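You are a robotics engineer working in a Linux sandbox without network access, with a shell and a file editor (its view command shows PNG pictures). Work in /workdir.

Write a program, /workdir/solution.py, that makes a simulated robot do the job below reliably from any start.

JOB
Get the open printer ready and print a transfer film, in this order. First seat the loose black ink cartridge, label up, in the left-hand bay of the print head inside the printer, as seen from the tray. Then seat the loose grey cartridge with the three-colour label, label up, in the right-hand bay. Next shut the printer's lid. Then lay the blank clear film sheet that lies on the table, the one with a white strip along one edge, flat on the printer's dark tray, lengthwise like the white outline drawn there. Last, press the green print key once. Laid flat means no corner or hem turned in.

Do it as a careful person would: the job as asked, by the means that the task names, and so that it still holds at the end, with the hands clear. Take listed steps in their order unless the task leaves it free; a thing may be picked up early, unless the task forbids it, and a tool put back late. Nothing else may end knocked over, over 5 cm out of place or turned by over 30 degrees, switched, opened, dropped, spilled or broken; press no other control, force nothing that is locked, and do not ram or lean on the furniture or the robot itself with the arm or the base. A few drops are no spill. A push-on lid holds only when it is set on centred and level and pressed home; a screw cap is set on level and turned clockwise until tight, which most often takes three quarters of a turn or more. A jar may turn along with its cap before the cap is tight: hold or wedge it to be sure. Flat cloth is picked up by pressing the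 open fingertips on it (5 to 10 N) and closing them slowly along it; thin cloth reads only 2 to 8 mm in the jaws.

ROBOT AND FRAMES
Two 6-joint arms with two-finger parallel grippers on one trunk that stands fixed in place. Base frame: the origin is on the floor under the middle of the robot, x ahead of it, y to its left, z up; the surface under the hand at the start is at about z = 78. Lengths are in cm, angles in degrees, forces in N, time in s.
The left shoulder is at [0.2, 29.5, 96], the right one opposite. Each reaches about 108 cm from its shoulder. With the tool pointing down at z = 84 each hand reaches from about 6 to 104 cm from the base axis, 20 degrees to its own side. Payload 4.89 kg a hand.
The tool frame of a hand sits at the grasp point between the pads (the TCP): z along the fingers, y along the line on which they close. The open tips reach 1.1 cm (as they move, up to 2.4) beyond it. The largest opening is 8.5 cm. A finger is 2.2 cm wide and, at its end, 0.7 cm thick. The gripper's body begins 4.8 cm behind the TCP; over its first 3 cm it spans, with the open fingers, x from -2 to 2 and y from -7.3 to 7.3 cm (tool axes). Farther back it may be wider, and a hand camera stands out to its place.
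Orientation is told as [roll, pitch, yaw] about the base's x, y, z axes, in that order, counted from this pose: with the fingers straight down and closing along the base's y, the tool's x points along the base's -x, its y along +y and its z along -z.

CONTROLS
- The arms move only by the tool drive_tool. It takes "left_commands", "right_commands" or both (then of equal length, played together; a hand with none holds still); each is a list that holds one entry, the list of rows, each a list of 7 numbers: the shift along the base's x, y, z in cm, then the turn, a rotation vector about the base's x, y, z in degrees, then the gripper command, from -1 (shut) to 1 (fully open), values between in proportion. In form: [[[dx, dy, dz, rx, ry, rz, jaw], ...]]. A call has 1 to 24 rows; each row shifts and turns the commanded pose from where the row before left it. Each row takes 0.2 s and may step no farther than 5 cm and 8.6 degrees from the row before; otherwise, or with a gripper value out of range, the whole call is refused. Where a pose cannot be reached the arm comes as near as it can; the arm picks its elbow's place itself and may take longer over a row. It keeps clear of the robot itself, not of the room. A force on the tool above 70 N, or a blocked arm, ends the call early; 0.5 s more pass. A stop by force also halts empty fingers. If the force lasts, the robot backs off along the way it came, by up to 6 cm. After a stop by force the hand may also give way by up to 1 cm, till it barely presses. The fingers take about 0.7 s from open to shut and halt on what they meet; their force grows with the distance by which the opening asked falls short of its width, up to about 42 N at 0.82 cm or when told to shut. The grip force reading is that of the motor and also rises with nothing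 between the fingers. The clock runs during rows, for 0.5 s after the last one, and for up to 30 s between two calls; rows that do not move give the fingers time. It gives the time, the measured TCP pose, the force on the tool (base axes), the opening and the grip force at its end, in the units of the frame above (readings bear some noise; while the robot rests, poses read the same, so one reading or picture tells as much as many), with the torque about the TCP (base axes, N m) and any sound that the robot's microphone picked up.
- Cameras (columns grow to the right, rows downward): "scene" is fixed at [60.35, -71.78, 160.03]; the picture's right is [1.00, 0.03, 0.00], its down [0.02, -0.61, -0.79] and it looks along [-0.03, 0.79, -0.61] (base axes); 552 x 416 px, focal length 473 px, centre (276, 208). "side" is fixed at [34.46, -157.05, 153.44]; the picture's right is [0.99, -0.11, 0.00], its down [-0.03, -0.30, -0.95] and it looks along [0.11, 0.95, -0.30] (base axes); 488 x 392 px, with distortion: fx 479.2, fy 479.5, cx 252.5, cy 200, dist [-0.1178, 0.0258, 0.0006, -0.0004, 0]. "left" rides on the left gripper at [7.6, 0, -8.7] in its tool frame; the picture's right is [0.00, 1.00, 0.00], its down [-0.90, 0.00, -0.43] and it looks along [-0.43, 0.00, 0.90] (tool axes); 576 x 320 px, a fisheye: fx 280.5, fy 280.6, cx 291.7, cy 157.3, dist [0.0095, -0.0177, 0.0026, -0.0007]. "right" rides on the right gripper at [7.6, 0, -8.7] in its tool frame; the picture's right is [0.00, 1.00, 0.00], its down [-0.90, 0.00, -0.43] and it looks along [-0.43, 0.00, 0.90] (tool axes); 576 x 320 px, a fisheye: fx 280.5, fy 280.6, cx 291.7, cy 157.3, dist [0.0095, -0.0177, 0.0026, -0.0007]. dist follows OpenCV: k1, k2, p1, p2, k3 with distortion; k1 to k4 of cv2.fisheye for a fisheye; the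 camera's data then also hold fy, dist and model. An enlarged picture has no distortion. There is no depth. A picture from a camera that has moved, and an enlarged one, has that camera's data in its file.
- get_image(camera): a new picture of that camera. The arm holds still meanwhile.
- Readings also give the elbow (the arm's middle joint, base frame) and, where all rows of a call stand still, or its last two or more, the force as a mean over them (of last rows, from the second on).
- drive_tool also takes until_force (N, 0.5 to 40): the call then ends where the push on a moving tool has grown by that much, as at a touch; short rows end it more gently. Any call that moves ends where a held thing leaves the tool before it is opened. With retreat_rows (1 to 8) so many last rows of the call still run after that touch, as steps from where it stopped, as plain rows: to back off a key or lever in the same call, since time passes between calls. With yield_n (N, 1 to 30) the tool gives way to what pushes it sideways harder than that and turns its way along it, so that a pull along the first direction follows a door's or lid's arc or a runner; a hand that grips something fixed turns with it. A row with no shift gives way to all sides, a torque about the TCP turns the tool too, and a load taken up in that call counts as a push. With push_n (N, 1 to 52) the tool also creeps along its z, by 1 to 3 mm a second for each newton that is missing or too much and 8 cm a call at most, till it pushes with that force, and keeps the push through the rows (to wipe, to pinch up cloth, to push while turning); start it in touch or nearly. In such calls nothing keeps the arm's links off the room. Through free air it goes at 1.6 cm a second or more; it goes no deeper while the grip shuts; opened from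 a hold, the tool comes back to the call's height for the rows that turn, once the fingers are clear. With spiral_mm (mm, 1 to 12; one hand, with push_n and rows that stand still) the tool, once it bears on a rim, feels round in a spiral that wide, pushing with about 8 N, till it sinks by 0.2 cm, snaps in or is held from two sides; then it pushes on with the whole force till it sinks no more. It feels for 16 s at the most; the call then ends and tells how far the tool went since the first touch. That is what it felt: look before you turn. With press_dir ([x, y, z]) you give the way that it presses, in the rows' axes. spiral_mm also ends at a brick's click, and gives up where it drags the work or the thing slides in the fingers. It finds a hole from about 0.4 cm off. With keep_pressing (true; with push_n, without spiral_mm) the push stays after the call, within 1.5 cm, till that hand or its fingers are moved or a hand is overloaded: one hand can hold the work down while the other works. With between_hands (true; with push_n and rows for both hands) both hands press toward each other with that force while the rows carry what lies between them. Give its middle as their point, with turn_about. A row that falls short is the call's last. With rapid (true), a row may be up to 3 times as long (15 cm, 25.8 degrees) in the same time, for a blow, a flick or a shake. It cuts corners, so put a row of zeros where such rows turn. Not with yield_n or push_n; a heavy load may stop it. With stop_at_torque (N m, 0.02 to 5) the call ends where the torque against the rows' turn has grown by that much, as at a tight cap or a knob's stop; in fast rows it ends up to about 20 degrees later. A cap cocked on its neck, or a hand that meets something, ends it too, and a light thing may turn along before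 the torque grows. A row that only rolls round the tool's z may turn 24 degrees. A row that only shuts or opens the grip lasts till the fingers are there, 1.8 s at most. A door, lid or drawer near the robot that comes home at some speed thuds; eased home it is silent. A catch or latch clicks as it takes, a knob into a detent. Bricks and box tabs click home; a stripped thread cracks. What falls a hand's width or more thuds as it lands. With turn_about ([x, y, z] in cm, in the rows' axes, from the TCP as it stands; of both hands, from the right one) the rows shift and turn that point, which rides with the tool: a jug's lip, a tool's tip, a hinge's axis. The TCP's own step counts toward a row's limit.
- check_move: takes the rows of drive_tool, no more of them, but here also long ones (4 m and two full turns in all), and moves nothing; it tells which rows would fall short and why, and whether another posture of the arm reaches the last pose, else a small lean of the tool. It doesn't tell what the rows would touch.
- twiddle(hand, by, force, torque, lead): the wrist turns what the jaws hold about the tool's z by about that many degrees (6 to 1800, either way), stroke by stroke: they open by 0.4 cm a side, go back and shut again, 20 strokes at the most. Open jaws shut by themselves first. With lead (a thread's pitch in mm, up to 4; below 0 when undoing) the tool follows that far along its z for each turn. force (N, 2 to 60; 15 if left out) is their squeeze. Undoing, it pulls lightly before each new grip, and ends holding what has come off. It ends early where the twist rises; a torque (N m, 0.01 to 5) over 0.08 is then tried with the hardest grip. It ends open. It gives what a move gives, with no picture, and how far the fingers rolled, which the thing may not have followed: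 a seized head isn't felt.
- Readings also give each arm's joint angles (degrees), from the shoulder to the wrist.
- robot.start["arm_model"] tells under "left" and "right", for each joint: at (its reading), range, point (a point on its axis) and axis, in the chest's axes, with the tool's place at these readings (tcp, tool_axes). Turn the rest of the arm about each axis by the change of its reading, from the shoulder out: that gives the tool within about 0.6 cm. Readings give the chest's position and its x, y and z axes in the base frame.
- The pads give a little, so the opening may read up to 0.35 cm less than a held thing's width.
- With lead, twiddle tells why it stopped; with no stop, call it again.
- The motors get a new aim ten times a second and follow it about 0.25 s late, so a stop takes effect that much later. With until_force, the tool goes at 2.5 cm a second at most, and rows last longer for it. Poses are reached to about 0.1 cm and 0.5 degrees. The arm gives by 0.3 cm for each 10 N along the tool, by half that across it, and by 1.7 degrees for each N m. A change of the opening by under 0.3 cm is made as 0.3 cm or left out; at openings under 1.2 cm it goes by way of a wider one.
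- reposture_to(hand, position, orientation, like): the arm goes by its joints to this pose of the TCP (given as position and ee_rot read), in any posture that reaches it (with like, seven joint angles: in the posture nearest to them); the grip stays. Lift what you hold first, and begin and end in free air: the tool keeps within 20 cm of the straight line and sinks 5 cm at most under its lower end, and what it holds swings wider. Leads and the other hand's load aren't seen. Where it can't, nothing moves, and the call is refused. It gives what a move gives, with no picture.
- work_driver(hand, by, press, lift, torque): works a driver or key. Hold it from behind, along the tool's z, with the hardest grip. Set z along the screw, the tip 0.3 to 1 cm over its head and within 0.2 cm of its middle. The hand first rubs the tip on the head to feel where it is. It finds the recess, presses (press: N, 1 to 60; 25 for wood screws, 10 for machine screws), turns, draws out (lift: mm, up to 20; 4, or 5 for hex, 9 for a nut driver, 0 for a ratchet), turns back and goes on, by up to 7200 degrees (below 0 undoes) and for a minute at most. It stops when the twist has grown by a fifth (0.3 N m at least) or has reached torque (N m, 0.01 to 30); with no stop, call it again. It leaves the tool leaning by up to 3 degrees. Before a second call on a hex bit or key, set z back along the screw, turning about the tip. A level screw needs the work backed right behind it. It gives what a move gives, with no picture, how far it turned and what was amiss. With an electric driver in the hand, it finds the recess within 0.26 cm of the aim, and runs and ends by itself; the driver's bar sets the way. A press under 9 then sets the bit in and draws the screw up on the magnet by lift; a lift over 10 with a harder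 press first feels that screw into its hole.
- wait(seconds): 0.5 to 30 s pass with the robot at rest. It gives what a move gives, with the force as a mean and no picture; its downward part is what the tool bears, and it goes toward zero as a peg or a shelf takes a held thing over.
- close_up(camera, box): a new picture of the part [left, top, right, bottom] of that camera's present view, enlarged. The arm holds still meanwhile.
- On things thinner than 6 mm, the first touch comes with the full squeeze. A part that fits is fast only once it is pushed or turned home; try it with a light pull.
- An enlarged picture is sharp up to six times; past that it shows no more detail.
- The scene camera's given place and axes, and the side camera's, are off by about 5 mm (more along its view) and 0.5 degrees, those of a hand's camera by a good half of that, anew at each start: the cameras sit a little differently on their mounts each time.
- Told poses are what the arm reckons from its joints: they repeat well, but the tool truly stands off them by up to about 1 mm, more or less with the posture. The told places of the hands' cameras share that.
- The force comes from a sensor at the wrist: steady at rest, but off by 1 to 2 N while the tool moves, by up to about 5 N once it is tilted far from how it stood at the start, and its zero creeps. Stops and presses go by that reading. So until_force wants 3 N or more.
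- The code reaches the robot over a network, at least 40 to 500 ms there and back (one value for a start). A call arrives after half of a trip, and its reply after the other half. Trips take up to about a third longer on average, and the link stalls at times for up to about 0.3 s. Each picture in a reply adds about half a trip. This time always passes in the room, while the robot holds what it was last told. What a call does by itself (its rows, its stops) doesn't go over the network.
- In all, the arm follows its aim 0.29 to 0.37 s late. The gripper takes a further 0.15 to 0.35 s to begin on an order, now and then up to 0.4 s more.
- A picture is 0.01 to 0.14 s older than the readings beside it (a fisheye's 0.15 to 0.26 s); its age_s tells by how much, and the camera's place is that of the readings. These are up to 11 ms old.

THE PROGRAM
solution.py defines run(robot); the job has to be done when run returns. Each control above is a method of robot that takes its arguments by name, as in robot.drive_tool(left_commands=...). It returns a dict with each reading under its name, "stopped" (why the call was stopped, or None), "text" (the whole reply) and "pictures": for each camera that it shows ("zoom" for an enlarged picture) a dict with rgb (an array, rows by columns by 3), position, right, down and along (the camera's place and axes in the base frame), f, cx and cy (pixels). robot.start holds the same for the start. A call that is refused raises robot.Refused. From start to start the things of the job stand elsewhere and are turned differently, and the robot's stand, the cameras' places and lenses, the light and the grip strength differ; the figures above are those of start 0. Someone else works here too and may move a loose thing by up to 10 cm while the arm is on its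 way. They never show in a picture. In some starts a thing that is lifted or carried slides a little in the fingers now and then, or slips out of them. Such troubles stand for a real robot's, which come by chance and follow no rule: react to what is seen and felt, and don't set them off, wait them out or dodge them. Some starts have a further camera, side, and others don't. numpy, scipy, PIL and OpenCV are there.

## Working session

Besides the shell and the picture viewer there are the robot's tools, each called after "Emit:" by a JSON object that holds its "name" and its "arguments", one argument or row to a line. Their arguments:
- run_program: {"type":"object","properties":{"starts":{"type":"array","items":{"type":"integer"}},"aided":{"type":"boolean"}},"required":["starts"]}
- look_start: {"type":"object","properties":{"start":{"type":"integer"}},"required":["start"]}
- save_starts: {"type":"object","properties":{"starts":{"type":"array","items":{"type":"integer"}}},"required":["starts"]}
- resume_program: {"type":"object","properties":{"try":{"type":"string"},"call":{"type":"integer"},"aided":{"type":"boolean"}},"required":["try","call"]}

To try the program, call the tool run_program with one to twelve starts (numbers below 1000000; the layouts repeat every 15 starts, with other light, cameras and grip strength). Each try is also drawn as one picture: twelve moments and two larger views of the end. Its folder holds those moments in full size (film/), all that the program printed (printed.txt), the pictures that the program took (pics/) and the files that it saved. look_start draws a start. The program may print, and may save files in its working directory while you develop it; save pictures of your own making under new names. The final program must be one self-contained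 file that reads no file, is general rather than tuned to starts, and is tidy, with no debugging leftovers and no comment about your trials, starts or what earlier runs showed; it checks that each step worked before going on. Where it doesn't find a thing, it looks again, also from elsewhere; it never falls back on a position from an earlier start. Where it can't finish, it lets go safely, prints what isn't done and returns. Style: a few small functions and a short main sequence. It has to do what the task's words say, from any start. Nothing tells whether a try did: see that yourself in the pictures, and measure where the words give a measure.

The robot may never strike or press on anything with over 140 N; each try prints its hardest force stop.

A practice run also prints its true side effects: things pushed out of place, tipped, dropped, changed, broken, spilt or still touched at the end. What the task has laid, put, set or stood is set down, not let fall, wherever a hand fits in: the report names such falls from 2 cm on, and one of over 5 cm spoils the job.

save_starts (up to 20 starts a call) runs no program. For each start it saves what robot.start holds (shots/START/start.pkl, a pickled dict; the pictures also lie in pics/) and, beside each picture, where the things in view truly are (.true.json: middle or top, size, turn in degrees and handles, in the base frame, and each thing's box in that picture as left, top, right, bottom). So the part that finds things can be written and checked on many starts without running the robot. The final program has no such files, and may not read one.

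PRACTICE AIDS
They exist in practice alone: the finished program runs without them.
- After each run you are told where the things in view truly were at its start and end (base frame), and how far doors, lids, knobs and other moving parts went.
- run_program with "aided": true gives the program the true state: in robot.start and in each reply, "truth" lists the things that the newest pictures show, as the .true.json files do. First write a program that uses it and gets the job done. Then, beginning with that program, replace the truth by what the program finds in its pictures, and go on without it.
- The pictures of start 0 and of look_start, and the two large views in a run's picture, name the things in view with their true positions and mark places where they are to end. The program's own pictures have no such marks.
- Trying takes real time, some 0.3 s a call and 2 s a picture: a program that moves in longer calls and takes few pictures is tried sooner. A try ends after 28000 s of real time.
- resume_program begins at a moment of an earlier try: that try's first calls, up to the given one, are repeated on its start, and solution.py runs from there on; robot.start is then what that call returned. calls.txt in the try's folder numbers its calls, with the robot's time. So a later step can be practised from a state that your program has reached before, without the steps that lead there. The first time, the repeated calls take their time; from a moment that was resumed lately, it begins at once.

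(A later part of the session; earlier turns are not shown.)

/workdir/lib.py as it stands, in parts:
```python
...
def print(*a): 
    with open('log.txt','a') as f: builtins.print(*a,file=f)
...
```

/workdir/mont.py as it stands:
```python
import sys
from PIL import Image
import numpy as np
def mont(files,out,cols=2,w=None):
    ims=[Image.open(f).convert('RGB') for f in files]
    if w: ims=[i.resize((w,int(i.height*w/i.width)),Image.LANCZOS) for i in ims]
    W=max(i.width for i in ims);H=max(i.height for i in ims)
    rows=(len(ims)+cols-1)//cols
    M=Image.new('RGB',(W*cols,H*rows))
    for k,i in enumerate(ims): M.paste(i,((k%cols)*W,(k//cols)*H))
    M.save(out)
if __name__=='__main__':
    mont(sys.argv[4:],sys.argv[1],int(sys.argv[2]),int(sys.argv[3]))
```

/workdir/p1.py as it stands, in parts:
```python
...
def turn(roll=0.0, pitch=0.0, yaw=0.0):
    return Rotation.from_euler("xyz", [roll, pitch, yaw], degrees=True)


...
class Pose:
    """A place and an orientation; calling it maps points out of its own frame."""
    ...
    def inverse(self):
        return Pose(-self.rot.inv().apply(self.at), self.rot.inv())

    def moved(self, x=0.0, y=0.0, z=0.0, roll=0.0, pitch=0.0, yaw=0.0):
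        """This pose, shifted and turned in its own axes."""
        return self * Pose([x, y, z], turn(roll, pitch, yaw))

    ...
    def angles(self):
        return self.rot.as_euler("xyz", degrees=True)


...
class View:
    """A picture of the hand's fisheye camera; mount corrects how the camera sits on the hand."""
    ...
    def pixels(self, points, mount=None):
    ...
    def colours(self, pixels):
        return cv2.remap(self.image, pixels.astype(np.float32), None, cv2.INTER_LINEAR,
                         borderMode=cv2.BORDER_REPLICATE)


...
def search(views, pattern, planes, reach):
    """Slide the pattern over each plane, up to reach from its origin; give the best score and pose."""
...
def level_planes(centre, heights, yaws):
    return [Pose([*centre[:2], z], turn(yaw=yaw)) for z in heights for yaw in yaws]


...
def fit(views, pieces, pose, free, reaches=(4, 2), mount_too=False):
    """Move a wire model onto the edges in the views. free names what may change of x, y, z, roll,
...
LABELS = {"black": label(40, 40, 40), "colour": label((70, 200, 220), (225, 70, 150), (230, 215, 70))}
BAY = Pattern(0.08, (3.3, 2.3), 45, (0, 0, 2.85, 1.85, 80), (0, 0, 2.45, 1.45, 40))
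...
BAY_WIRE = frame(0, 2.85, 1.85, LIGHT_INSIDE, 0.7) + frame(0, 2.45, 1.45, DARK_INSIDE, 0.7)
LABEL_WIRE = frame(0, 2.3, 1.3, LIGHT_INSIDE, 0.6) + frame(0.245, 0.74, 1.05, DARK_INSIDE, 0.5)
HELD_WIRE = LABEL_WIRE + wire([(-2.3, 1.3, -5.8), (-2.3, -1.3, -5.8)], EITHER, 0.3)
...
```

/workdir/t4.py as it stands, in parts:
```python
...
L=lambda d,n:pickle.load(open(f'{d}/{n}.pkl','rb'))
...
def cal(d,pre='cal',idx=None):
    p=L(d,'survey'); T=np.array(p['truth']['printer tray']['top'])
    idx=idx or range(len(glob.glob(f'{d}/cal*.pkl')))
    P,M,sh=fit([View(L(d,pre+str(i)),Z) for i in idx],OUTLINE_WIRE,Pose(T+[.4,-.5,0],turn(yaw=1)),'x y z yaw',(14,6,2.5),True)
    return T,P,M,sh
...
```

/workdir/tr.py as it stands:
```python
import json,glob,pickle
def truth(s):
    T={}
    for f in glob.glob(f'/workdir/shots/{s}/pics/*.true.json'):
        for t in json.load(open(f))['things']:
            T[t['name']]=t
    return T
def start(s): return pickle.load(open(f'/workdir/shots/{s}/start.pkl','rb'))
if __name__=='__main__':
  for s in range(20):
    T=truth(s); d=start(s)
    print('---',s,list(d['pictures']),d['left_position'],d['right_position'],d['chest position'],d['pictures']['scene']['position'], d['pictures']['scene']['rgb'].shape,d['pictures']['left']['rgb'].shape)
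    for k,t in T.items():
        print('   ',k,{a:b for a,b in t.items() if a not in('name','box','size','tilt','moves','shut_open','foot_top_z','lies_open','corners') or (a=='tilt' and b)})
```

```bash
cd /workdir && ls runs/012_start19 runs/014_start20 && cat see.py t3.py && cat kin.py | head -80
```

```text
runs/012_start19:
bays.pkl
bays.png
baysz.pkl
baysz.png
c0_carry0.pkl
c0_carry0.png
c0_carry1.pkl
c0_carry1.png
c0_close.pkl
c0_close.png
c0_held.pkl
c0_held.png
c0_in.pkl
c0_in.png
c0_near.pkl
c0_near.png
c0_over.pkl
c0_over.png
c0_survey.pkl
c0_survey.png
c_bays.pkl
c_bays.png
cal0.pkl
cal0.png
cal1.pkl
cal1.png
cal2.pkl
cal2.png
cal3.pkl
cal3.png
cal4.pkl
cal4.png
cal5.pkl
cal5.png
cal6.pkl
cal6.png
calls.txt
film
film.png
film0_close.pkl
film0_close.png
film0_near.pkl
film0_near.png
film_laid.pkl
film_laid.png
film_laid2.pkl
film_laid2.png
film_over.pkl
film_over.png
film_survey.pkl
film_survey.png
film_touch.pkl
film_touch.png
film_up.pkl
film_up.png
k0_carry0.pkl
k0_carry0.png
k0_carry1.pkl
k0_carry1.png
k0_close.pkl
k0_close.png
k0_held.pkl
k0_held.png
k0_in.pkl
k0_in.png
k0_near.pkl
k0_near.png
k0_over.pkl
k0_over.png
k0_survey.pkl
k0_survey.png
k_bays.pkl
k_bays.png
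key.pkl
key.png
lid0.pkl
lid0.png
lid45.pkl
lid45.png
lid_open.pkl
lid_open.png
lid_shut.pkl
lid_shut.png
log.txt
p0.pkl
p0.png
p1.pkl
p1.png
p2.pkl
p2.png
pics
printed.txt
solution.py
survey.pkl
survey.png
tab.pkl
tab.png
tab2.pkl
tab2.png

runs/014_start20:
cal0.pkl
cal0.png
cal1.pkl
cal1.png
cal2.pkl
cal2.png
cal3.pkl
cal3.png
cal4.pkl
cal4.png
cal5.pkl
cal5.png
calls.txt
fast0.pkl
fast0.png
fast1.pkl
fast1.png
fast2.pkl
fast2.png
fast3.pkl
fast3.png
fast4.pkl
fast4.png
fast5.pkl
fast5.png
film
film.png
film_c0.pkl
film_c0.png
film_c1.pkl
film_c1.png
film_c2.pkl
film_c2.png
film_c3.pkl
film_c3.png
film_c4.pkl
film_c4.png
film_c5.pkl
film_c5.png
film_c6.pkl
film_c6.png
film_c7.pkl
film_c7.png
film_close.pkl
film_close.png
film_laid.pkl
film_laid.png
film_loop.pkl
film_loop.png
film_near.pkl
film_near.png
film_nearz.pkl
film_nearz.png
film_survey.pkl
film_survey.png
film_touch.pkl
film_touch.png
log.txt
pics
printed.txt
solution.py
survey.pkl
survey.png
import numpy as np, cv2
from scipy.ndimage import gaussian_filter1d
from scipy.optimize import least_squares
from scipy.spatial.transform import Rotation

def turn(roll=0, pitch=0, yaw=0):
    return Rotation.from_euler('xyz', [roll, pitch, yaw], degrees=True)

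class Pose:
    def __init__(self, at, rot=turn()):
        self.at, self.rot = np.array(at, float), rot
    def __call__(self, points):
        return self.at + np.asarray(points, float) @ self.rot.as_matrix().T
    def local(self, points):
        return (np.asarray(points, float) - self.at) @ self.rot.as_matrix()
    def moved(self, shift=(0, 0, 0), spin=(0, 0, 0)):
        return Pose(self(shift), self.rot * Rotation.from_rotvec(spin, degrees=True))
    @property
    def yaw(self):
        x = self.rot.apply([1, 0, 0])
        return np.degrees(np.arctan2(x[1], x[0]))

class View:
    def __init__(self, picture, mount=np.zeros(6)):
        axes = np.array([picture[k] for k in ('right', 'down', 'along')]).T
        self.told = Pose(picture['position'], Rotation.from_matrix(axes))
        self.camera = self.told.moved(mount[:3], mount[3:])
        self.lens = picture
        self.image = np.log(picture['rgb'].astype(np.float32) + 12)
    def pixels(self, points):
        x, y, z = np.moveaxis(self.camera.local(points), -1, 0)
        r = np.hypot(x, y) + 1e-9
        a = np.arctan2(r, z)
        s = a * np.polyval([*self.lens['dist'][::-1], 1], a * a) / r
        return ((self.lens['cx'] + self.lens['f'] * s * x).astype(np.float32), (self.lens['cy'] + self.lens['fy'] * s * y).astype(np.float32))
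    def sample(self, points):
        return cv2.remap(self.image, *self.pixels(points), cv2.INTER_LINEAR, borderMode=cv2.BORDER_REPLICATE)

def grid(hx, hy, res):
    xs, ys = (res * np.arange(-round(h / res), round(h / res) + 1) for h in (hx, hy))
    return np.stack(np.meshgrid(xs, ys, [0.0], indexing='ij'), -1)[:, :, 0]

def edges(image, scale=1.0):
    detail = cv2.GaussianBlur(image, (0, 0), scale) - cv2.GaussianBlur(image, (0, 0), 2.5 * scale)
    energy = cv2.GaussianBlur((detail ** 2).mean(-1), (0, 0), 4 * scale)
    return detail / np.sqrt(energy + 0.03 ** 2)[..., None]

class Pattern:
    def __init__(self, res, *patches):
        self.res, self.half = res, patches[0][2:4]
        self.points = grid(*self.half, res)
        image = np.zeros(self.points.shape, np.float32) + patches[0][4]
        for x, y, hx, hy, colour in patches[1:]:
            cover = np.clip((np.array([hx, hy]) - np.abs(self.points[..., :2] - [x, y])) / res + 0.5, 0, [min(1,2*hx/res),min(1,2*hy/res)]).prod(-1)
            image += cover[..., None] * (np.array(colour) - image)
        self.image = np.log(image + 12).astype(np.float32)

def search(view, pattern, centre, reach, rotations):
    best = (-1, None)
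    points = grid(reach + pattern.half[0], reach + pattern.half[1], pattern.res)
    h, w = pattern.image.shape[:2]
    for rot in rotations:
        plane = Pose(centre, rot)
        scores = cv2.matchTemplate(edges(view.sample(plane(points))), edges(pattern.image), cv2.TM_CCOEFF_NORMED)
        _, score, _, (j, i) = cv2.minMaxLoc(scores)
        if score > best[0]:
            best = score, plane.moved(points[i + h // 2, j + w // 2])
    return best

def refine(view, pattern, pose, free=(0, 1, 5)):
    def placed(x):
        change = np.zeros(6)
        change[list(free)] = x
        return pose.moved(change[:3], change[3:] * 20 / pattern.half[0])
    def misfit(x, scale):
        a, b = edges(view.sample(placed(x)(pattern.points)), scale).ravel(), edges(pattern.image, scale).ravel()
        return a / np.linalg.norm(a) - b / np.linalg.norm(b)
    x = np.zeros(len(free))
    for scale in (2.0, 1.0):
        slope = lambda x, scale: np.array([misfit(x + d, scale) - misfit(x - d, scale) for d in np.eye(len(x)) * pattern.res / 2]).T / pattern.res
        fit = least_squares(misfit, x, slope, args=(scale,), max_nfev=15, ftol=1e-4)
        x = fit.x
    return 1 - fit.cost, placed(x)

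PRINTER = Pattern(0.3, (0, 0, 18, 23, 100), (2, 3, 18, 16.2, 70), (0, -12.8, 16, 0.7, 30), (0.2, -17.6, 16.7, 3.8, 220),
                  (0, 0, 14.95, 10.6, 170), (0, 0, 14.75, 10.4, 70), (-13, 0, 1, 1.9, 130),
                  (-13.2, -17.6, 1, 1, (200, 90, 80)), (-6.1, -17.6, 1, 1, (90, 170, 100)), (1.1, -17.6, 1, 1, (90, 120, 190)))
def outline(hx=14.85,hy=10.5):
    pts=[(x,s*hy,0) for x in np.linspace(-13.5,13.5,28) for s in (-1,1)]+[(s*hx,y,0) for y in np.linspace(-9.5,9.5,20) for s in (-1,1)]
    pts=np.array(pts); n=np.where(np.abs(pts[:,:1])>14,[1.,0,0],[0,1.,0])
    return pts,n
def calibrate(pictures,tray,size=(14.85,10.5),verbose=False,freesize=False):
    pts,nrm=outline(*size); x=np.r_[tray.at,tray.yaw,np.zeros(6),0,0]
    for reach in (1.6,.6,.3):
        offs=np.arange(-reach-.4,reach+.4,.02); seen=[]
        tray=Pose(x[:3],turn(yaw=x[3]))
        for p in pictures:
            v=View(p,x[4:10]); P=tray(pts[:,None]+offs[:,None]*nrm[:,None])
            prof=gaussian_filter1d(v.sample(P).mean(-1),4)
            ridge=prof[:,20:-20]-np.maximum(prof[:,:-40],prof[:,40:])
            k=ridge.argmax(1); i=np.arange(len(k))
            fine=-gaussian_filter1d(prof,4,order=2)[:,20:-20]*(np.abs(np.arange(ridge.shape[1])-k[:,None])<8)
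            Q=P[i,fine.argmax(1)+20]; u,w=v.pixels(Q)
            ok=(ridge[i,k]>.08)&(w>3)&(w<190)&(u>20)&(u<556)
            seen.append((v.told,v.camera.local(Q[ok]),ok))
        def res(x):
            t=Pose(x[:3],turn(yaw=x[3])); out=[]
            for told,rays,ok in seen:
                c=told.moved(x[4:7],x[7:10]); o=t.local(c.at); d=t.local(c(rays))-o
                out.append(((o-d*(o[2]/d[:,2:])-pts[ok]-np.sign(pts[ok])*[x[10],x[11],0])*nrm[ok]).sum(1))
            return np.concatenate(out+[x[4:10]*.05,x[10:]*(.01 if freesize else 100)])
        s=least_squares(res,x,loss='soft_l1',f_scale=.04); x=s.x
        if verbose: print([int(o.sum()) for _,_,o in seen],np.median(np.abs(s.fun)).round(3),(np.abs(s.fun)>.12).mean().round(2))
    return x,np.median(np.abs(s.fun))

def label(*blocks):
    return Pattern(0.1, (0, 0, 2.6, 1.6, 80), (0, 0, 2.28, 1.28, 220), (1.71, 0, 0.2, 1.02, 150), (-1.3, 0, 0.2, 1.03, 160),
                   *[(0.245, y, 0.74, 0.35, colour) for y, colour in zip((0.7, 0, -0.7), blocks)])
BLACK = label(40, 40, 40)
COLOUR = label((70, 200, 220), (225, 70, 150), (230, 215, 70))
BAY = Pattern(0.08, (0, 0, 3.3, 2.3, 45), (0, 0, 2.85, 1.85, 80), (0, 0, 2.45, 1.45, 40))
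STRIP = Pattern(0.2, (0, 0, 11.6, 1.6, 90), (0, 0, 10.5, 0.55, 220))
from see import *
import pickle,glob,time,os
np.set_printoptions(precision=2,suppress=True,linewidth=200)
L=lambda d,n:pickle.load(open(f'{d}/{n}.pkl','rb'))
wrap=lambda a:(a+180)%360-180
YAWS=[turn(yaw=a) for a in range(0,360,10)]
for d in ['runs/011_start4']+sorted(glob.glob('runs/012_*')):
    T=np.array(L(d,'survey')['truth']['printer tray']['top'])
    x,m=calibrate([L(d,'cal%d'%i) for i in range(7)],Pose(T)); M=x[4:10]; print(d,x[:3]-T)
    v=View(L(d,'bays'),M)
    for y in (14,7):
        s,P=search(v,BAY,T+[21.3,y,5.3],2,[turn()]); s2,P=refine(v,BAY,P); s3,P3=refine(v,BAY,P,(0,1,2,5)); print('  bay',round(s,2),round(s2,2),P.at-T-[21.3,y,5.3],round(P.yaw,1),P3.at-T-[21.3,y,5.3])
    for tag,name,pat,oth in (('k','black ink cartridge',BLACK,COLOUR),('c','colour ink cartridge',COLOUR,BLACK)):
        for n in ('0_survey','0_near','0_close','0_held','0_carry0','0_carry1','0_over','0_in','_bays'):
            if not os.path.exists(f'{d}/{tag}{n}.pkl'): continue
            p=L(d,tag+n); c=p['truth'].get(name)
            if not c or c['tilt']>20: continue
            v=View(p,M); C=np.array(c['centre'])+[0,0,2.9]; t0=time.time()
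            if n=='0_survey': s,P=search(v,pat,[38,30,83.8],20,YAWS)
            elif n in('0_near','0_close'): s,P=search(v,pat,C+[1,1,0],5,YAWS)
            else: s,P=search(v,pat,C+[.2,.1,.3],1.5,[turn(yaw=c['yaw']+90)])
            s2,P2=refine(v,pat,P); s3,P3=refine(v,pat,P2,range(6)); so=refine(v,oth,P2)[0]
            print(f'  {tag}{n:9s} {s:.2f} {s2:.2f} other {so:.2f}',P2.at-C,round(wrap(P2.yaw-c['yaw']-90),1),f'| 6dof {s3:.2f}',P3.at-C,(turn(yaw=c['yaw']+90).inv()*P3.rot).as_euler('xyz',degrees=True).round(1),c['tilt'],round(time.time()-t0,1))
from tr import *
import numpy as np
from scipy.spatial.transform import Rotation as Rot
from scipy.optimize import least_squares
M=start(0)['arm_model']
DOWN=np.diag([-1.,1,-1])
def fk(side,q):
    m=M[side]; R=np.eye(3); t=np.zeros(3); pts=[]
    for i in range(7):
        p=np.array(m['point'][i]); a=np.array(m['axis'][i])
        pts.append(R@p+t+[0,0,96])
        if i==2: continue
        Ri=Rot.from_rotvec(a*(q[i]-m['at'][i]),degrees=True).as_matrix()
        t=t+R@(p-Ri@p); R=R@Ri
    return R@np.array(m['tcp'])+t+[0,0,96], R@np.array(m['tool_axes']).T, pts
def ik(side,p,e,q0=None):
    m=M[side]; Rt=Rot.from_euler('xyz',e,degrees=True).as_matrix()@DOWN
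    idx=[0,1,3,4,5,6]; rg=np.array(m['range'])[idx]
    def full(x): q=np.zeros(7); q[idx]=x; return q
    def res(x):
        P,R,_=fk(side,full(x)); return np.r_[P-p,Rot.from_matrix(R@Rt.T).as_rotvec(degrees=True)*0.5]
    x0=np.array(m['at'] if q0 is None else q0)[idx]
    s=least_squares(res,np.clip(x0,rg[:,0]+.1,rg[:,1]-.1),bounds=(rg[:,0],rg[:,1]))
    return full(s.x),np.linalg.norm(s.fun)
```

```bash
cd /workdir && python mont.py v/m.png 3 576 runs/012_start19/survey.png runs/012_start19/bays.png runs/012_start19/k0_survey.png runs/012_start19/k0_near.png runs/012_start19/k0_close.png runs/012_start19/k0_held.png runs/012_start19/k0_carry1.png runs/012_start19/k0_over.png runs/012_start19/c_bays.png
```

```text
(no output)
```

View /workdir/v/m.png

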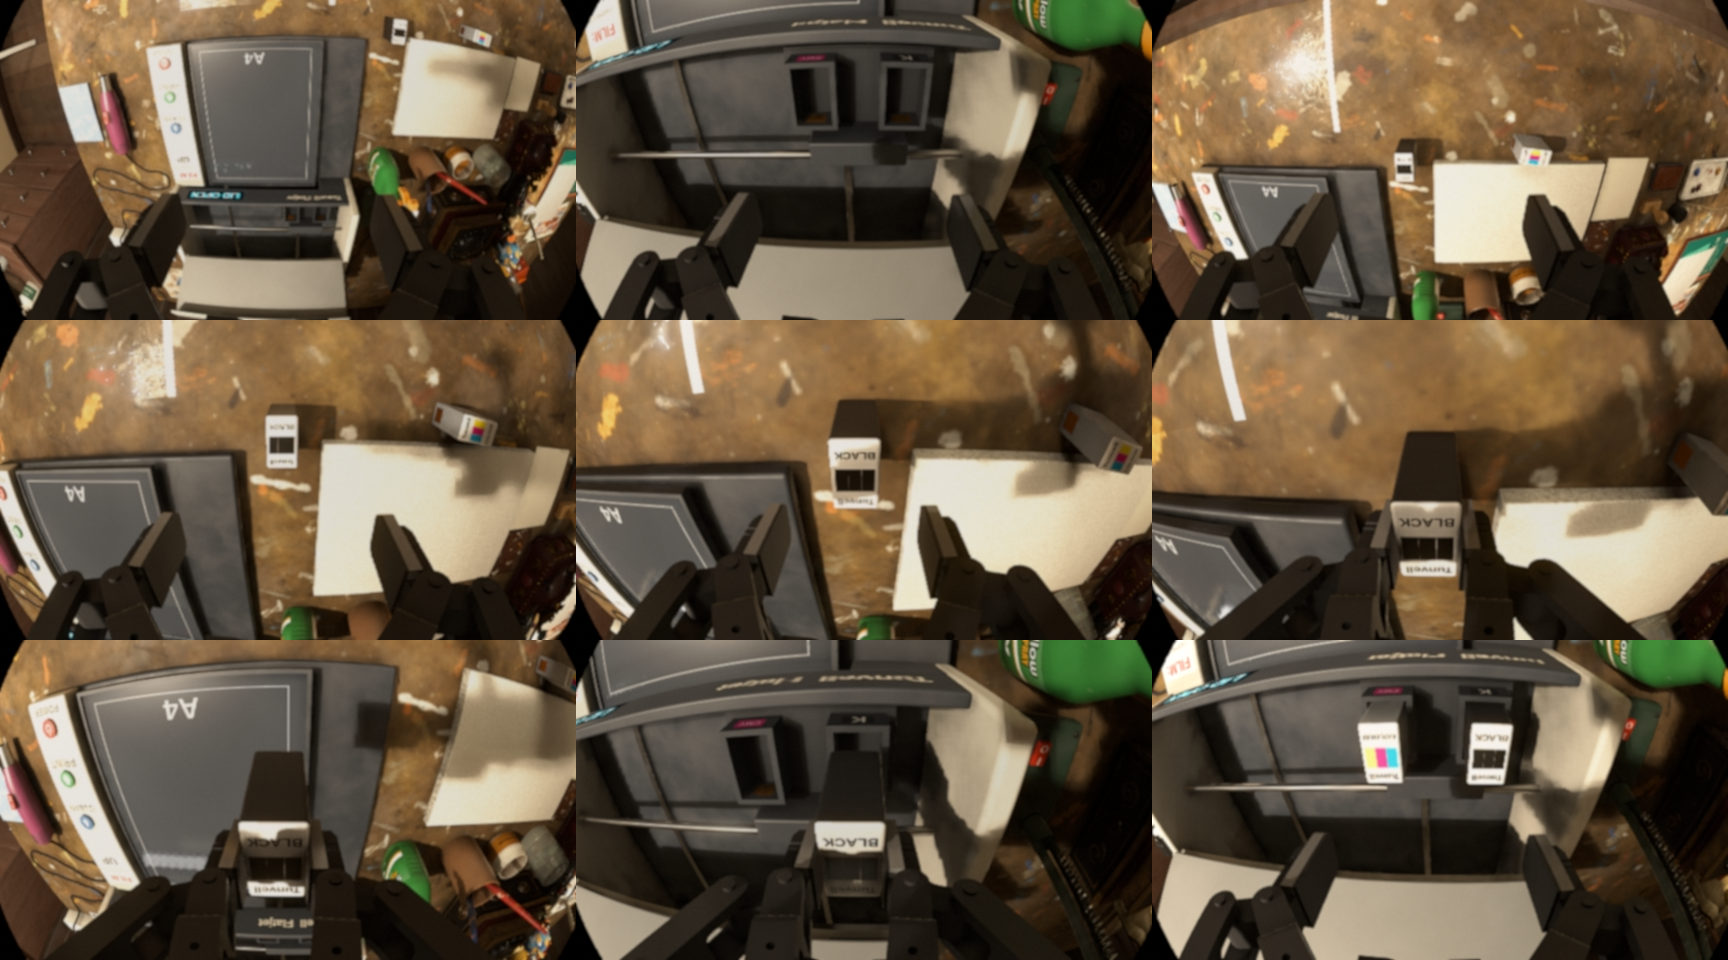

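```bash
cd /workdir && cat > t5.py <<'EOF'
from t4 import *
for d in ['runs/011_start4']+sorted(glob.glob('runs/012_*')):
    T,P,M,sh=cal(d); off=P.at-T; print(d,off,round(sh,2))
    v=View(L(d,'bays'),M)
    for y in (14,7):
        s,B=search([v],BAY,[P.moved(21.3,y,5.3)],2); B1,_,s1=fit([v],BAY_WIRE,B,'x y',(3,2)); B2,_,s2=fit([v],BAY_WIRE,B,'x y z yaw',(3,2))
        print('  bay',round(s,2),B.at-P([21.3,y,5.3]),B1.at-P([21.3,y,5.3]),round(s1,2),B2.at-P([21.3,y,5.3]),B2.angles[2].round(1),round(s2,2))
    for tag,name,kind,oth in (('k','black ink cartridge','black','colour'),('c','colour ink cartridge','colour','black')):
        for n in ('0_survey','0_near','0_close','0_held','0_carry0','0_carry1','0_over','0_in','_bays'):
            if not os.path.exists(f'{d}/{tag}{n}.pkl'): continue
            p=L(d,tag+n); c=p['truth'].get(name)
            if not c or c['tilt']>20: continue
            v=View(p,M); C=np.array(c['centre'])+[0,0,2.9]+off; t0=time.time(); yaw=c['yaw']+90
            if n=='0_survey': s,S=search([v],LABELS[kind],level_planes([38,30],[83.8],range(0,360,10)),20)
            elif n in('0_near','0_close'): s,S=search([v],LABELS[kind],level_planes(C+[1,1,0],[83.8],range(0,360,10)),5)
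            else: s,S=search([v],LABELS[kind],[Pose(C+[.2,.1,.3],turn(yaw=yaw))],1.5)
            if n in('0_survey','0_near','0_close'): S2,_,sh=fit([v],LABEL_WIRE,S,'x y yaw')
            else: S2,_,sh=fit([v],HELD_WIRE,S,'x y z pitch',(8,4,2))
            so=[search([v],LABELS[k],[S2],0)[0] for k in (kind,oth)]
            rel=Pose(C,turn(yaw=yaw)).inverse()*S2
            print(f'  {tag}{n:9s} {s:.2f} own {so[0]:.2f} other {so[1]:.2f} share {sh:.2f}',rel.at,rel.angles,c['tilt'],round(time.time()-t0,1))
EOF
python t5.py
```

```text
runs/011_start4 [ 0.16 -0.15 -0.  ] 0.86
  bay 0.71 [-0.16  0.    0.  ] [-0.13 -0.05  0.  ] 0.96 [-0.    0.01 -0.28] 0.1 0.96
  bay 0.67 [-0.08  0.08  0.  ] [-0.11  0.06  0.  ] 0.9 [ 0.01  0.01 -0.29] 0.0 0.88
  k0_survey  0.81 own 0.81 other 0.68 share 1.00 [-0.13  0.03  0.  ] [ 0.    0.   -0.53] 0 1.5
  k0_near    0.89 own 0.93 other 0.78 share 1.00 [-0.03 -0.04  0.  ] [ 0.   0.  -0.3] 0 0.2
  k0_close   0.78 own 0.84 other 0.65 share 0.87 [-0.03 -0.02  0.  ] [0.   0.   0.24] 0 0.2
  k0_held    0.74 own 0.84 other 0.64 share 0.91 [ 0.08  0.   -0.14] [ 0.   -0.74  0.  ] 0 0.0
  k0_carry0  0.69 own 0.81 other 0.62 share 0.85 [ 0.07 -0.01 -0.17] [ 0.  -0.7  0. ] 0 0.0
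  k0_carry1  0.65 own 0.69 other 0.50 share 0.83 [ 0.04 -0.04 -0.09] [ 0.   -0.92  0.  ] 0 0.0
  k0_over    0.69 own 0.75 other 0.59 share 0.87 [ 0.02 -0.07 -0.1 ] [ 0.   -0.76  0.  ] 0 0.0
  k0_in      0.60 own 0.61 other 0.47 share 0.79 [-0.36 -0.16  0.42] [0.   3.53 0.  ] 0 0.0
  k_bays     0.92 own 0.93 other 0.81 share 1.00 [ 0.17  0.03 -0.26] [ 0.   -2.53  0.  ] 0 0.0
  c0_survey  0.66 own 0.75 other 0.65 share 0.92 [-0.04 -0.01  0.  ] [ 0.    0.   -0.26] 0 1.4
  c0_near    0.84 own 0.93 other 0.78 share 1.00 [-0.06 -0.03  0.  ] [0.   0.   0.09] 0 0.2
  c0_close   0.72 own 0.83 other 0.72 share 0.79 [-0.05 -0.04  0.  ] [0.   0.   0.24] 0 0.2
  c0_held    0.37 own 0.76 other 0.66 share 0.64 [ 0.33 -0.04 -0.35] [-0.    1.76  0.  ] 0 0.0
  c0_carry0  0.34 own 0.72 other 0.63 share 0.64 [ 0.28 -0.05 -0.36] [0.   0.93 0.  ] 0 0.0
  c0_carry1  0.52 own 0.56 other 0.48 share 0.70 [ 0.09 -0.09 -0.12] [ 0.   -0.76  0.  ] 0 0.0
  c0_over    0.57 own 0.63 other 0.58 share 0.79 [ 0.02 -0.1  -0.11] [ 0. -1.  0.] 0 0.0
  c0_in      0.59 own 0.64 other 0.59 share 0.81 [ 0.07 -0.06 -0.08] [ 0.   -0.79  0.  ] 0 0.0
runs/012_start19 [-0.11 -0.16 -0.02] 0.87
  bay 0.75 [-0.08 -0.    0.  ] [-0.06 -0.03  0.  ] 1.0 [ 0.05  0.01 -0.25] -0.2 1.0
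  bay 0.64 [-0.    0.16  0.  ] [-0.03  0.1   0.  ] 0.85 [ 0.09  0.04 -0.31] -0.1 0.88
  k0_survey  0.76 own 0.78 other 0.69 share 1.00 [-0.11 -0.02  0.02] [ 0.    0.   -0.58] 0 1.4
  k0_near    0.89 own 0.91 other 0.78 share 1.00 [ 0.02 -0.05  0.02] [ 0.   0.  -0.2] 0 0.2
  k0_close   0.82 own 0.86 other 0.68 share 0.97 [-0.05 -0.02  0.02] [ 0.    0.   -0.44] 0 0.2
  k0_held    0.75 own 0.85 other 0.69 share 0.96 [ 0.13  0.06 -0.1 ] [ 0.   -0.96  0.  ] 1 0.0
  k0_carry0  0.74 own 0.85 other 0.68 share 0.94 [ 0.16 -0.03 -0.16] [ 0.   -1.03  0.  ] 1 0.0
  k0_carry1  0.68 own 0.75 other 0.58 share 0.83 [ 0.08  0.01 -0.07] [ 0.   -1.24  0.  ] 0 0.0
  k0_over    0.63 own 0.68 other 0.59 share 0.85 [ 0.08  0.09 -0.03] [ 0.   -0.66  0.  ] 1 0.0
  k0_in      0.65 own 0.63 other 0.55 share 0.77 [-0.32  0.13  0.28] [0.   1.97 0.  ] 0 0.0
  k_bays     0.92 own 0.93 other 0.81 share 0.98 [ 0.03  0.08 -0.05] [ 0.   -1.24  0.  ] 0 0.0
  c0_survey  0.66 own 0.75 other 0.65 share 0.87 [-0.03 -0.21  0.02] [0.   0.   0.02] 0 1.4
  c0_near    0.86 own 0.93 other 0.80 share 1.00 [-0.05 -0.02  0.02] [0.   0.   0.09] 0 0.2
  c0_close   0.72 own 0.81 other 0.72 share 0.79 [-0.01  0.06  0.02] [0.   0.   0.05] 0 0.2
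  c0_held    0.62 own 0.88 other 0.74 share 0.91 [ 0.27 -0.   -0.16] [ 0.    0.56 -0.  ] 0 0.0
  c0_carry0  0.55 own 0.86 other 0.73 share 0.89 [ 0.29 -0.07 -0.24] [-0.    0.81  0.  ] 0 0.0
  c0_carry1  0.58 own 0.59 other 0.58 share 0.81 [0.11 0.02 0.01] [ 0. -1.  0.] 0 0.0
  c0_over    0.44 own 0.51 other 0.41 share 0.74 [0.11 0.09 0.02] [ 0.  -1.1  0. ] 0 0.0
  c0_in      0.51 own 0.61 other 0.48 share 0.83 [ 0.14  0.01 -0.05] [ 0.   -1.28  0.  ] 0 0.0
  c_bays     0.85 own 0.92 other 0.77 share 0.96 [-0.05  0.01  0.19] [0.   2.48 0.  ] 0 0.0
runs/012_start20 [-0.07  0.14 -0.02] 0.87
  bay 0.74 [ 0.  -0.4  0. ] [-0.02 -0.41  0.  ] 1.0 [ 0.14 -0.34 -0.37] 0.3 1.0
  bay 0.62 [-0.08 -0.24  0.  ] [-0.03 -0.26  0.  ] 0.88 [ 0.15 -0.32 -0.49] 0.1 0.92
  k0_survey  0.84 own 0.85 other 0.74 share 1.00 [0.27 0.24 0.02] [0.   0.   0.47] 0 1.3
  k0_near    0.89 own 0.92 other 0.79 share 1.00 [-0.05 -0.18  0.02] [0.   0.   0.81] 0 0.2
  k0_close   0.89 own 0.93 other 0.78 share 1.00 [-0.03 -0.23  0.02] [0.  0.  0.9] 0 0.2
  k0_held    0.71 own 0.83 other 0.65 share 0.96 [ 0.11 -0.19 -0.12] [ 0.   -0.95  0.  ] 0 0.0
  k0_carry0  0.72 own 0.84 other 0.67 share 0.94 [-0.16 -0.22 -0.12] [ 0.   -4.68  0.  ] 5 0.0
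  k0_carry1  0.65 own 0.77 other 0.57 share 0.91 [-0.18 -0.21 -0.21] [ 0.   -6.98  0.  ] 6 0.0
runs/012_start21 [ 0.06 -0.17  0.06] 0.88
  bay 0.76 [-0.08 -0.16  0.  ] [-0.05 -0.16  0.  ] 1.0 [ 0.03 -0.11 -0.24] 0.2 1.0
  bay 0.69 [-0.08 -0.    0.  ] [-0.05 -0.03  0.  ] 0.92 [ 0.06 -0.08 -0.32] -0.0 0.92
  k0_survey  0.83 own 0.87 other 0.76 share 1.00 [ 0.01 -0.02 -0.06] [0.   0.   0.26] 0 1.3
  k0_near    0.86 own 0.93 other 0.79 share 1.00 [-0.02 -0.05 -0.06] [ 0.   0.  -0.1] 0 0.2
  k0_close   0.87 own 0.92 other 0.76 share 1.00 [ 0.01 -0.07 -0.06] [0.   0.   0.32] 0 0.2
  k0_held    0.70 own 0.81 other 0.67 share 0.96 [ 0.07 -0.02 -0.09] [ 0.   -0.65  0.  ] 0 0.0
  k0_carry0  0.66 own 0.81 other 0.65 share 0.98 [ 0.11 -0.04 -0.14] [ 0.  -0.6 -0. ] 0 0.0
  k0_carry1  0.63 own 0.71 other 0.52 share 0.81 [ 0.1   0.04 -0.12] [ 0.   -1.06  0.  ] 1 0.0
runs/012_start22 [ 0.11 -0.08 -0.14] 0.88
  bay 0.75 [ 0.08 -0.24  0.  ] [ 0.07 -0.27  0.  ] 1.0 [ 0.16 -0.22 -0.29] 0.1 1.0
  bay 0.67 [ 0.08 -0.08  0.  ] [ 0.08 -0.13  0.  ] 0.88 [ 0.23 -0.2  -0.49] 0.4 0.85
  k0_survey  0.79 own 0.83 other 0.73 share 1.00 [0.07 0.26 0.14] [0.   0.   0.76] 0 1.3
  k0_near    0.89 own 0.91 other 0.78 share 1.00 [-0.09 -0.08  0.14] [0.   0.   1.01] 0 0.2
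  k0_close   0.85 own 0.90 other 0.77 share 1.00 [-0.15 -0.15  0.14] [0.   0.   0.55] 0 0.2
  k0_held    0.72 own 0.85 other 0.67 share 0.91 [ 0.15 -0.07 -0.16] [-0.   -0.36  0.  ] 0 0.0
  k0_carry0  0.67 own 0.80 other 0.62 share 0.89 [ 0.13 -0.14 -0.19] [-0.   -0.48 -0.  ] 0 0.0
  k0_carry1  0.64 own 0.69 other 0.51 share 0.83 [ 0.12 -0.1  -0.11] [ 0.   -0.97  0.  ] 0 0.0
  k0_over    0.70 own 0.79 other 0.63 share 0.87 [ 0.18 -0.09 -0.09] [ 0.   -0.19  0.  ] 0 0.0
  k0_in      0.65 own 0.70 other 0.55 share 0.64 [-0.1  -0.12  0.24] [0.   2.41 0.  ] 0 0.0
  k_bays     0.92 own 0.92 other 0.81 share 0.98 [ 0.04 -0.07 -0.03] [0.   0.29 0.  ] 0 0.0
  c0_survey  0.81 own 0.84 other 0.72 share 0.92 [-0.15  0.27  0.14] [ 0.    0.   -0.22] 0 1.3
  c0_near    0.83 own 0.88 other 0.74 share 1.00 [-0.05 -0.1   0.14] [ 0.    0.   -0.16] 0 0.2
  c0_close   0.82 own 0.89 other 0.74 share 1.00 [-0.05 -0.1   0.14] [0.   0.   0.26] 0 0.2
  c0_held    0.60 own 0.70 other 0.58 share 0.87 [ 0.17 -0.12 -0.19] [ 0.   -0.51  0.  ] 0 0.0
  c0_carry0  0.59 own 0.70 other 0.58 share 0.89 [ 0.14 -0.11 -0.2 ] [-0.   -0.45  0.  ] 0 0.0
  c0_carry1  0.56 own 0.59 other 0.49 share 0.74 [ 0.1  -0.06 -0.07] [ 0.   -1.04  0.  ] 0 0.0
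  c0_over    0.62 own 0.69 other 0.63 share 0.81 [ 0.12 -0.09 -0.07] [ 0.   -0.62  0.  ] 0 0.0
  c0_in      0.57 own 0.60 other 0.56 share 0.74 [-0.24 -0.15  0.3 ] [0.   1.97 0.  ] 0 0.0
  c_bays     0.91 own 0.93 other 0.79 share 1.00 [ 0.02 -0.08 -0.1 ] [0.   0.01 0.  ] 0 0.0
```

```bash
cd /workdir && cat > t6.py <<'EOF'
from t4 import *
for d in sorted(glob.glob('runs/014_*')):
    T,P,M,sh=cal(d); off=P.at-T
    for n in ('film_survey','film_near','film_laid'):
        p=L(d,n); v=View(p,M); c=np.array(p['truth']['blank film']['own_corners'])+off; ctr=c.mean(0)
        out=[]
        for i in range(4):
            a,b=c[i],c[(i+1)%4]; t=np.linspace(.1,.9,200)[:,None,None]; m=(a+b)/2; nrm=(ctr-m)/np.linalg.norm(ctr-m)
            pts=a+t*(b-a)+np.array([-.8,-.4,.4,.8])[None,:,None]*nrm
            px=v.pixels(pts); col=v.colours(px); ok=np.all((px>2)&(px<[574,200]),axis=(1,2))
            dif=(col[ok,2:].mean(1)-col[ok,:2].mean(1))
            out.append(np.median(dif,0) if ok.sum()>30 else np.zeros(3)*np.nan)
        print(d,n,*out)
EOF
python t6.py; python mont.py v/m.png 3 576 runs/014_start2{0,4}/film_{survey,near,laid}.png runs/014_start25/film_{touch,c1,c4}.png
python - <<'EOF'
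import sys; sys.path.insert(0,'/workdir')
import json,glob
for s in range(15):
    t={}
    for f in glob.glob(f'/workdir/shots/{s}/pics/*.true.json')+glob.glob(f'/workdir/shots/{s}/*.true.json'):
        j=json.load(open(f)); 
        for x in (j if isinstance(j,list) else j.get('things',[])): t[x['name']]=x
    f=t.get('blank film'); 
    print(s,t['printer tray']['top'], f['centre'], f['own_corners'][2:], [(t[k]['centre'][:2],t[k]['yaw']) for k in ('black ink cartridge','colour ink cartridge') if k in t], t.get('printer lid',{}).get('now'))
EOF
```

```text
runs/014_start20 film_survey [36.02 50.69 51.39] [35.97 27.12 15.  ] [ 72.32  99.18 120.15] [0.58 0.72 0.81]
runs/014_start20 film_near [ 7.09 20.91 17.99] [73.92 53.58 29.21] [ 68.51  94.62 120.23] [-2.44 -2.24 -1.2 ]
runs/014_start20 film_laid [21.39 17.44 12.82] [ 4.78  2.06 -0.95] [180.17 184.8  191.5 ] [2.72 1.7  0.86]
runs/014_start21 film_survey [22.51 35.8  35.13] [nan nan nan] [ 65.11  96.86 139.14] [-0.83 -0.63  0.14]
runs/014_start21 film_near [ 5.69 16.89 13.54] [60.61 43.64 23.43] [ 69.95 108.84 157.57] [-2.1  -1.83 -1.41]
runs/014_start21 film_laid [ 7.48 10.99 14.16] [ 0.35 -1.2  -3.95] [116.02 121.56 126.51] [1.52 1.61 2.39]
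runs/014_start24 film_survey [17.6  38.97 55.88] [nan nan nan] [ 64.78  96.53 137.15] [3.63 3.54 4.25]
runs/014_start24 film_near [ 3.05 11.26 10.46] [54.32 39.48 20.27] [ 58.31  89.75 132.23] [-1.41 -1.52 -0.93]
runs/014_start24 film_laid [-15.8   -6.59   2.79] [ 3.08  0.54 -2.4 ] [138.3  137.88 139.2 ] [1.34 0.79 0.06]
runs/014_start25 film_survey [24.23 41.24 54.89] [52.03 38.49 17.21] [ 64.9  104.21 149.46] [-1.06 -1.62 -0.94]
runs/014_start25 film_near [ 7.95 21.78 13.63] [74.16 56.01 32.11] [ 64.71 104.51 154.93] [-2.16 -2.01 -1.31]
runs/014_start25 film_laid [ -5.25  -8.27 -11.24] [ 2.78  0.9  -1.33] [165.59 166.53 169.14] [11.58 13.15 12.41]
runs/014_start26 film_survey [25.99 41.05 40.18] [nan nan nan] [ 73.53 103.72 140.38] [1.62 1.77 1.2 ]
runs/014_start26 film_near [ 0.54  9.28 10.22] [69.45 50.86 28.48] [ 80.49 110.2  160.27] [-1.74 -2.16 -1.56]
runs/014_start26 film_laid [32.24 32.15 33.05] [ 2.86  0.52 -2.02] [121.3  124.28 128.04] [6.47 5.23 4.31]
0 [63.5, -1.0, 81.5] [30.0, -1.0, 78.0] [[19.5, 13.8, 78.0], [40.5, 13.8, 78.0]] [([42.1, 19.0], -81.0), ([29.2, 29.9], -144.0)] 105.0
1 [63.5, -1.0, 81.5] [30.0, -1.0, 78.0] [[19.5, 13.8, 78.0], [40.5, 13.8, 78.0]] [([39.4, 27.3], -1.0), ([30.7, 26.3], -120.0)] 105.0
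2 [63.5, -1.0, 81.5] [30.0, -1.0, 78.0] [[19.5, 13.8, 78.0], [40.5, 13.8, 78.0]] [([40.1, 35.0], -22.0), ([36.1, 16.7], -33.0)] 105.0
3 [63.5, -1.0, 81.5] [30.0, -1.0, 78.0] [[19.5, 13.8, 78.0], [40.5, 13.8, 78.0]] [([39.3, 17.4], 171.0), ([33.0, 37.3], -112.0)] 105.0
4 [68.5, -1.0, 81.5] [35.0, -1.0, 78.0] [[24.5, 13.8, 78.0], [45.5, 13.8, 78.0]] [([49.0, 25.0], -90.0), ([47.3, 43.7], 173.0)] 105.0
5 [68.5, 4.0, 81.5] [35.0, 4.0, 78.0] [[24.5, 18.9, 78.0], [45.5, 18.8, 78.0]] [([45.5, 27.0], 20.0), ([31.8, 19.5], -94.0)] 105.0
6 [63.5, 4.0, 81.5] [30.0, 4.0, 78.0] [[19.5, 18.8, 78.0], [40.5, 18.8, 78.0]] [([33.1, 25.5], 137.0), ([25.5, 25.1], 134.0)] 105.0
7 [63.5, 4.0, 81.5] [30.0, 4.0, 78.0] [[19.5, 18.8, 78.0], [40.5, 18.8, 78.0]] [([38.4, 34.8], 7.0), ([30.4, 24.2], -58.0)] 105.0
8 [63.5, -1.0, 81.5] [30.0, -1.0, 78.0] [[19.5, 13.8, 78.0], [40.5, 13.8, 78.0]] [([41.5, 28.3], -84.0), ([34.5, 36.3], -95.0)] 105.0
9 [63.5, -1.0, 81.5] [30.0, -1.0, 78.0] [[19.5, 13.8, 78.0], [40.5, 13.8, 78.0]] [([38.9, 30.7], 93.0), ([36.9, 22.9], -158.0)] 105.0
10 [68.5, 4.0, 81.5] [35.0, 4.0, 78.0] [[24.5, 18.8, 78.0], [45.5, 18.8, 78.0]] [([45.7, 34.9], 90.0), ([42.7, 47.6], -16.0)] 105.0
11 [63.5, 4.0, 81.5] [30.0, 3.9, 78.0] [[19.5, 18.8, 78.0], [40.5, 18.8, 78.0]] [([41.1, 34.8], 141.0), ([33.8, 19.3], -128.0)] 105.0
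12 [63.5, -1.0, 81.5] [30.0, -1.0, 78.0] [[19.5, 13.8, 78.0], [40.5, 13.8, 78.0]] [([40.4, 32.1], -135.0), ([30.5, 37.4], 24.0)] 105.0
13 [68.5, -1.0, 81.5] [35.0, -1.0, 78.0] [[24.5, 13.8, 78.0], [45.5, 13.8, 78.0]] [([46.3, 30.1], -138.0), ([44.7, 37.9], 104.0)] 105.0
14 [63.5, -1.0, 81.5] [30.0, -1.0, 78.0] [[19.5, 13.8, 78.0], [40.5, 13.8, 78.0]] [([30.2, 16.5], 104.0), ([28.3, 33.1], 90.0)] 105.0
```

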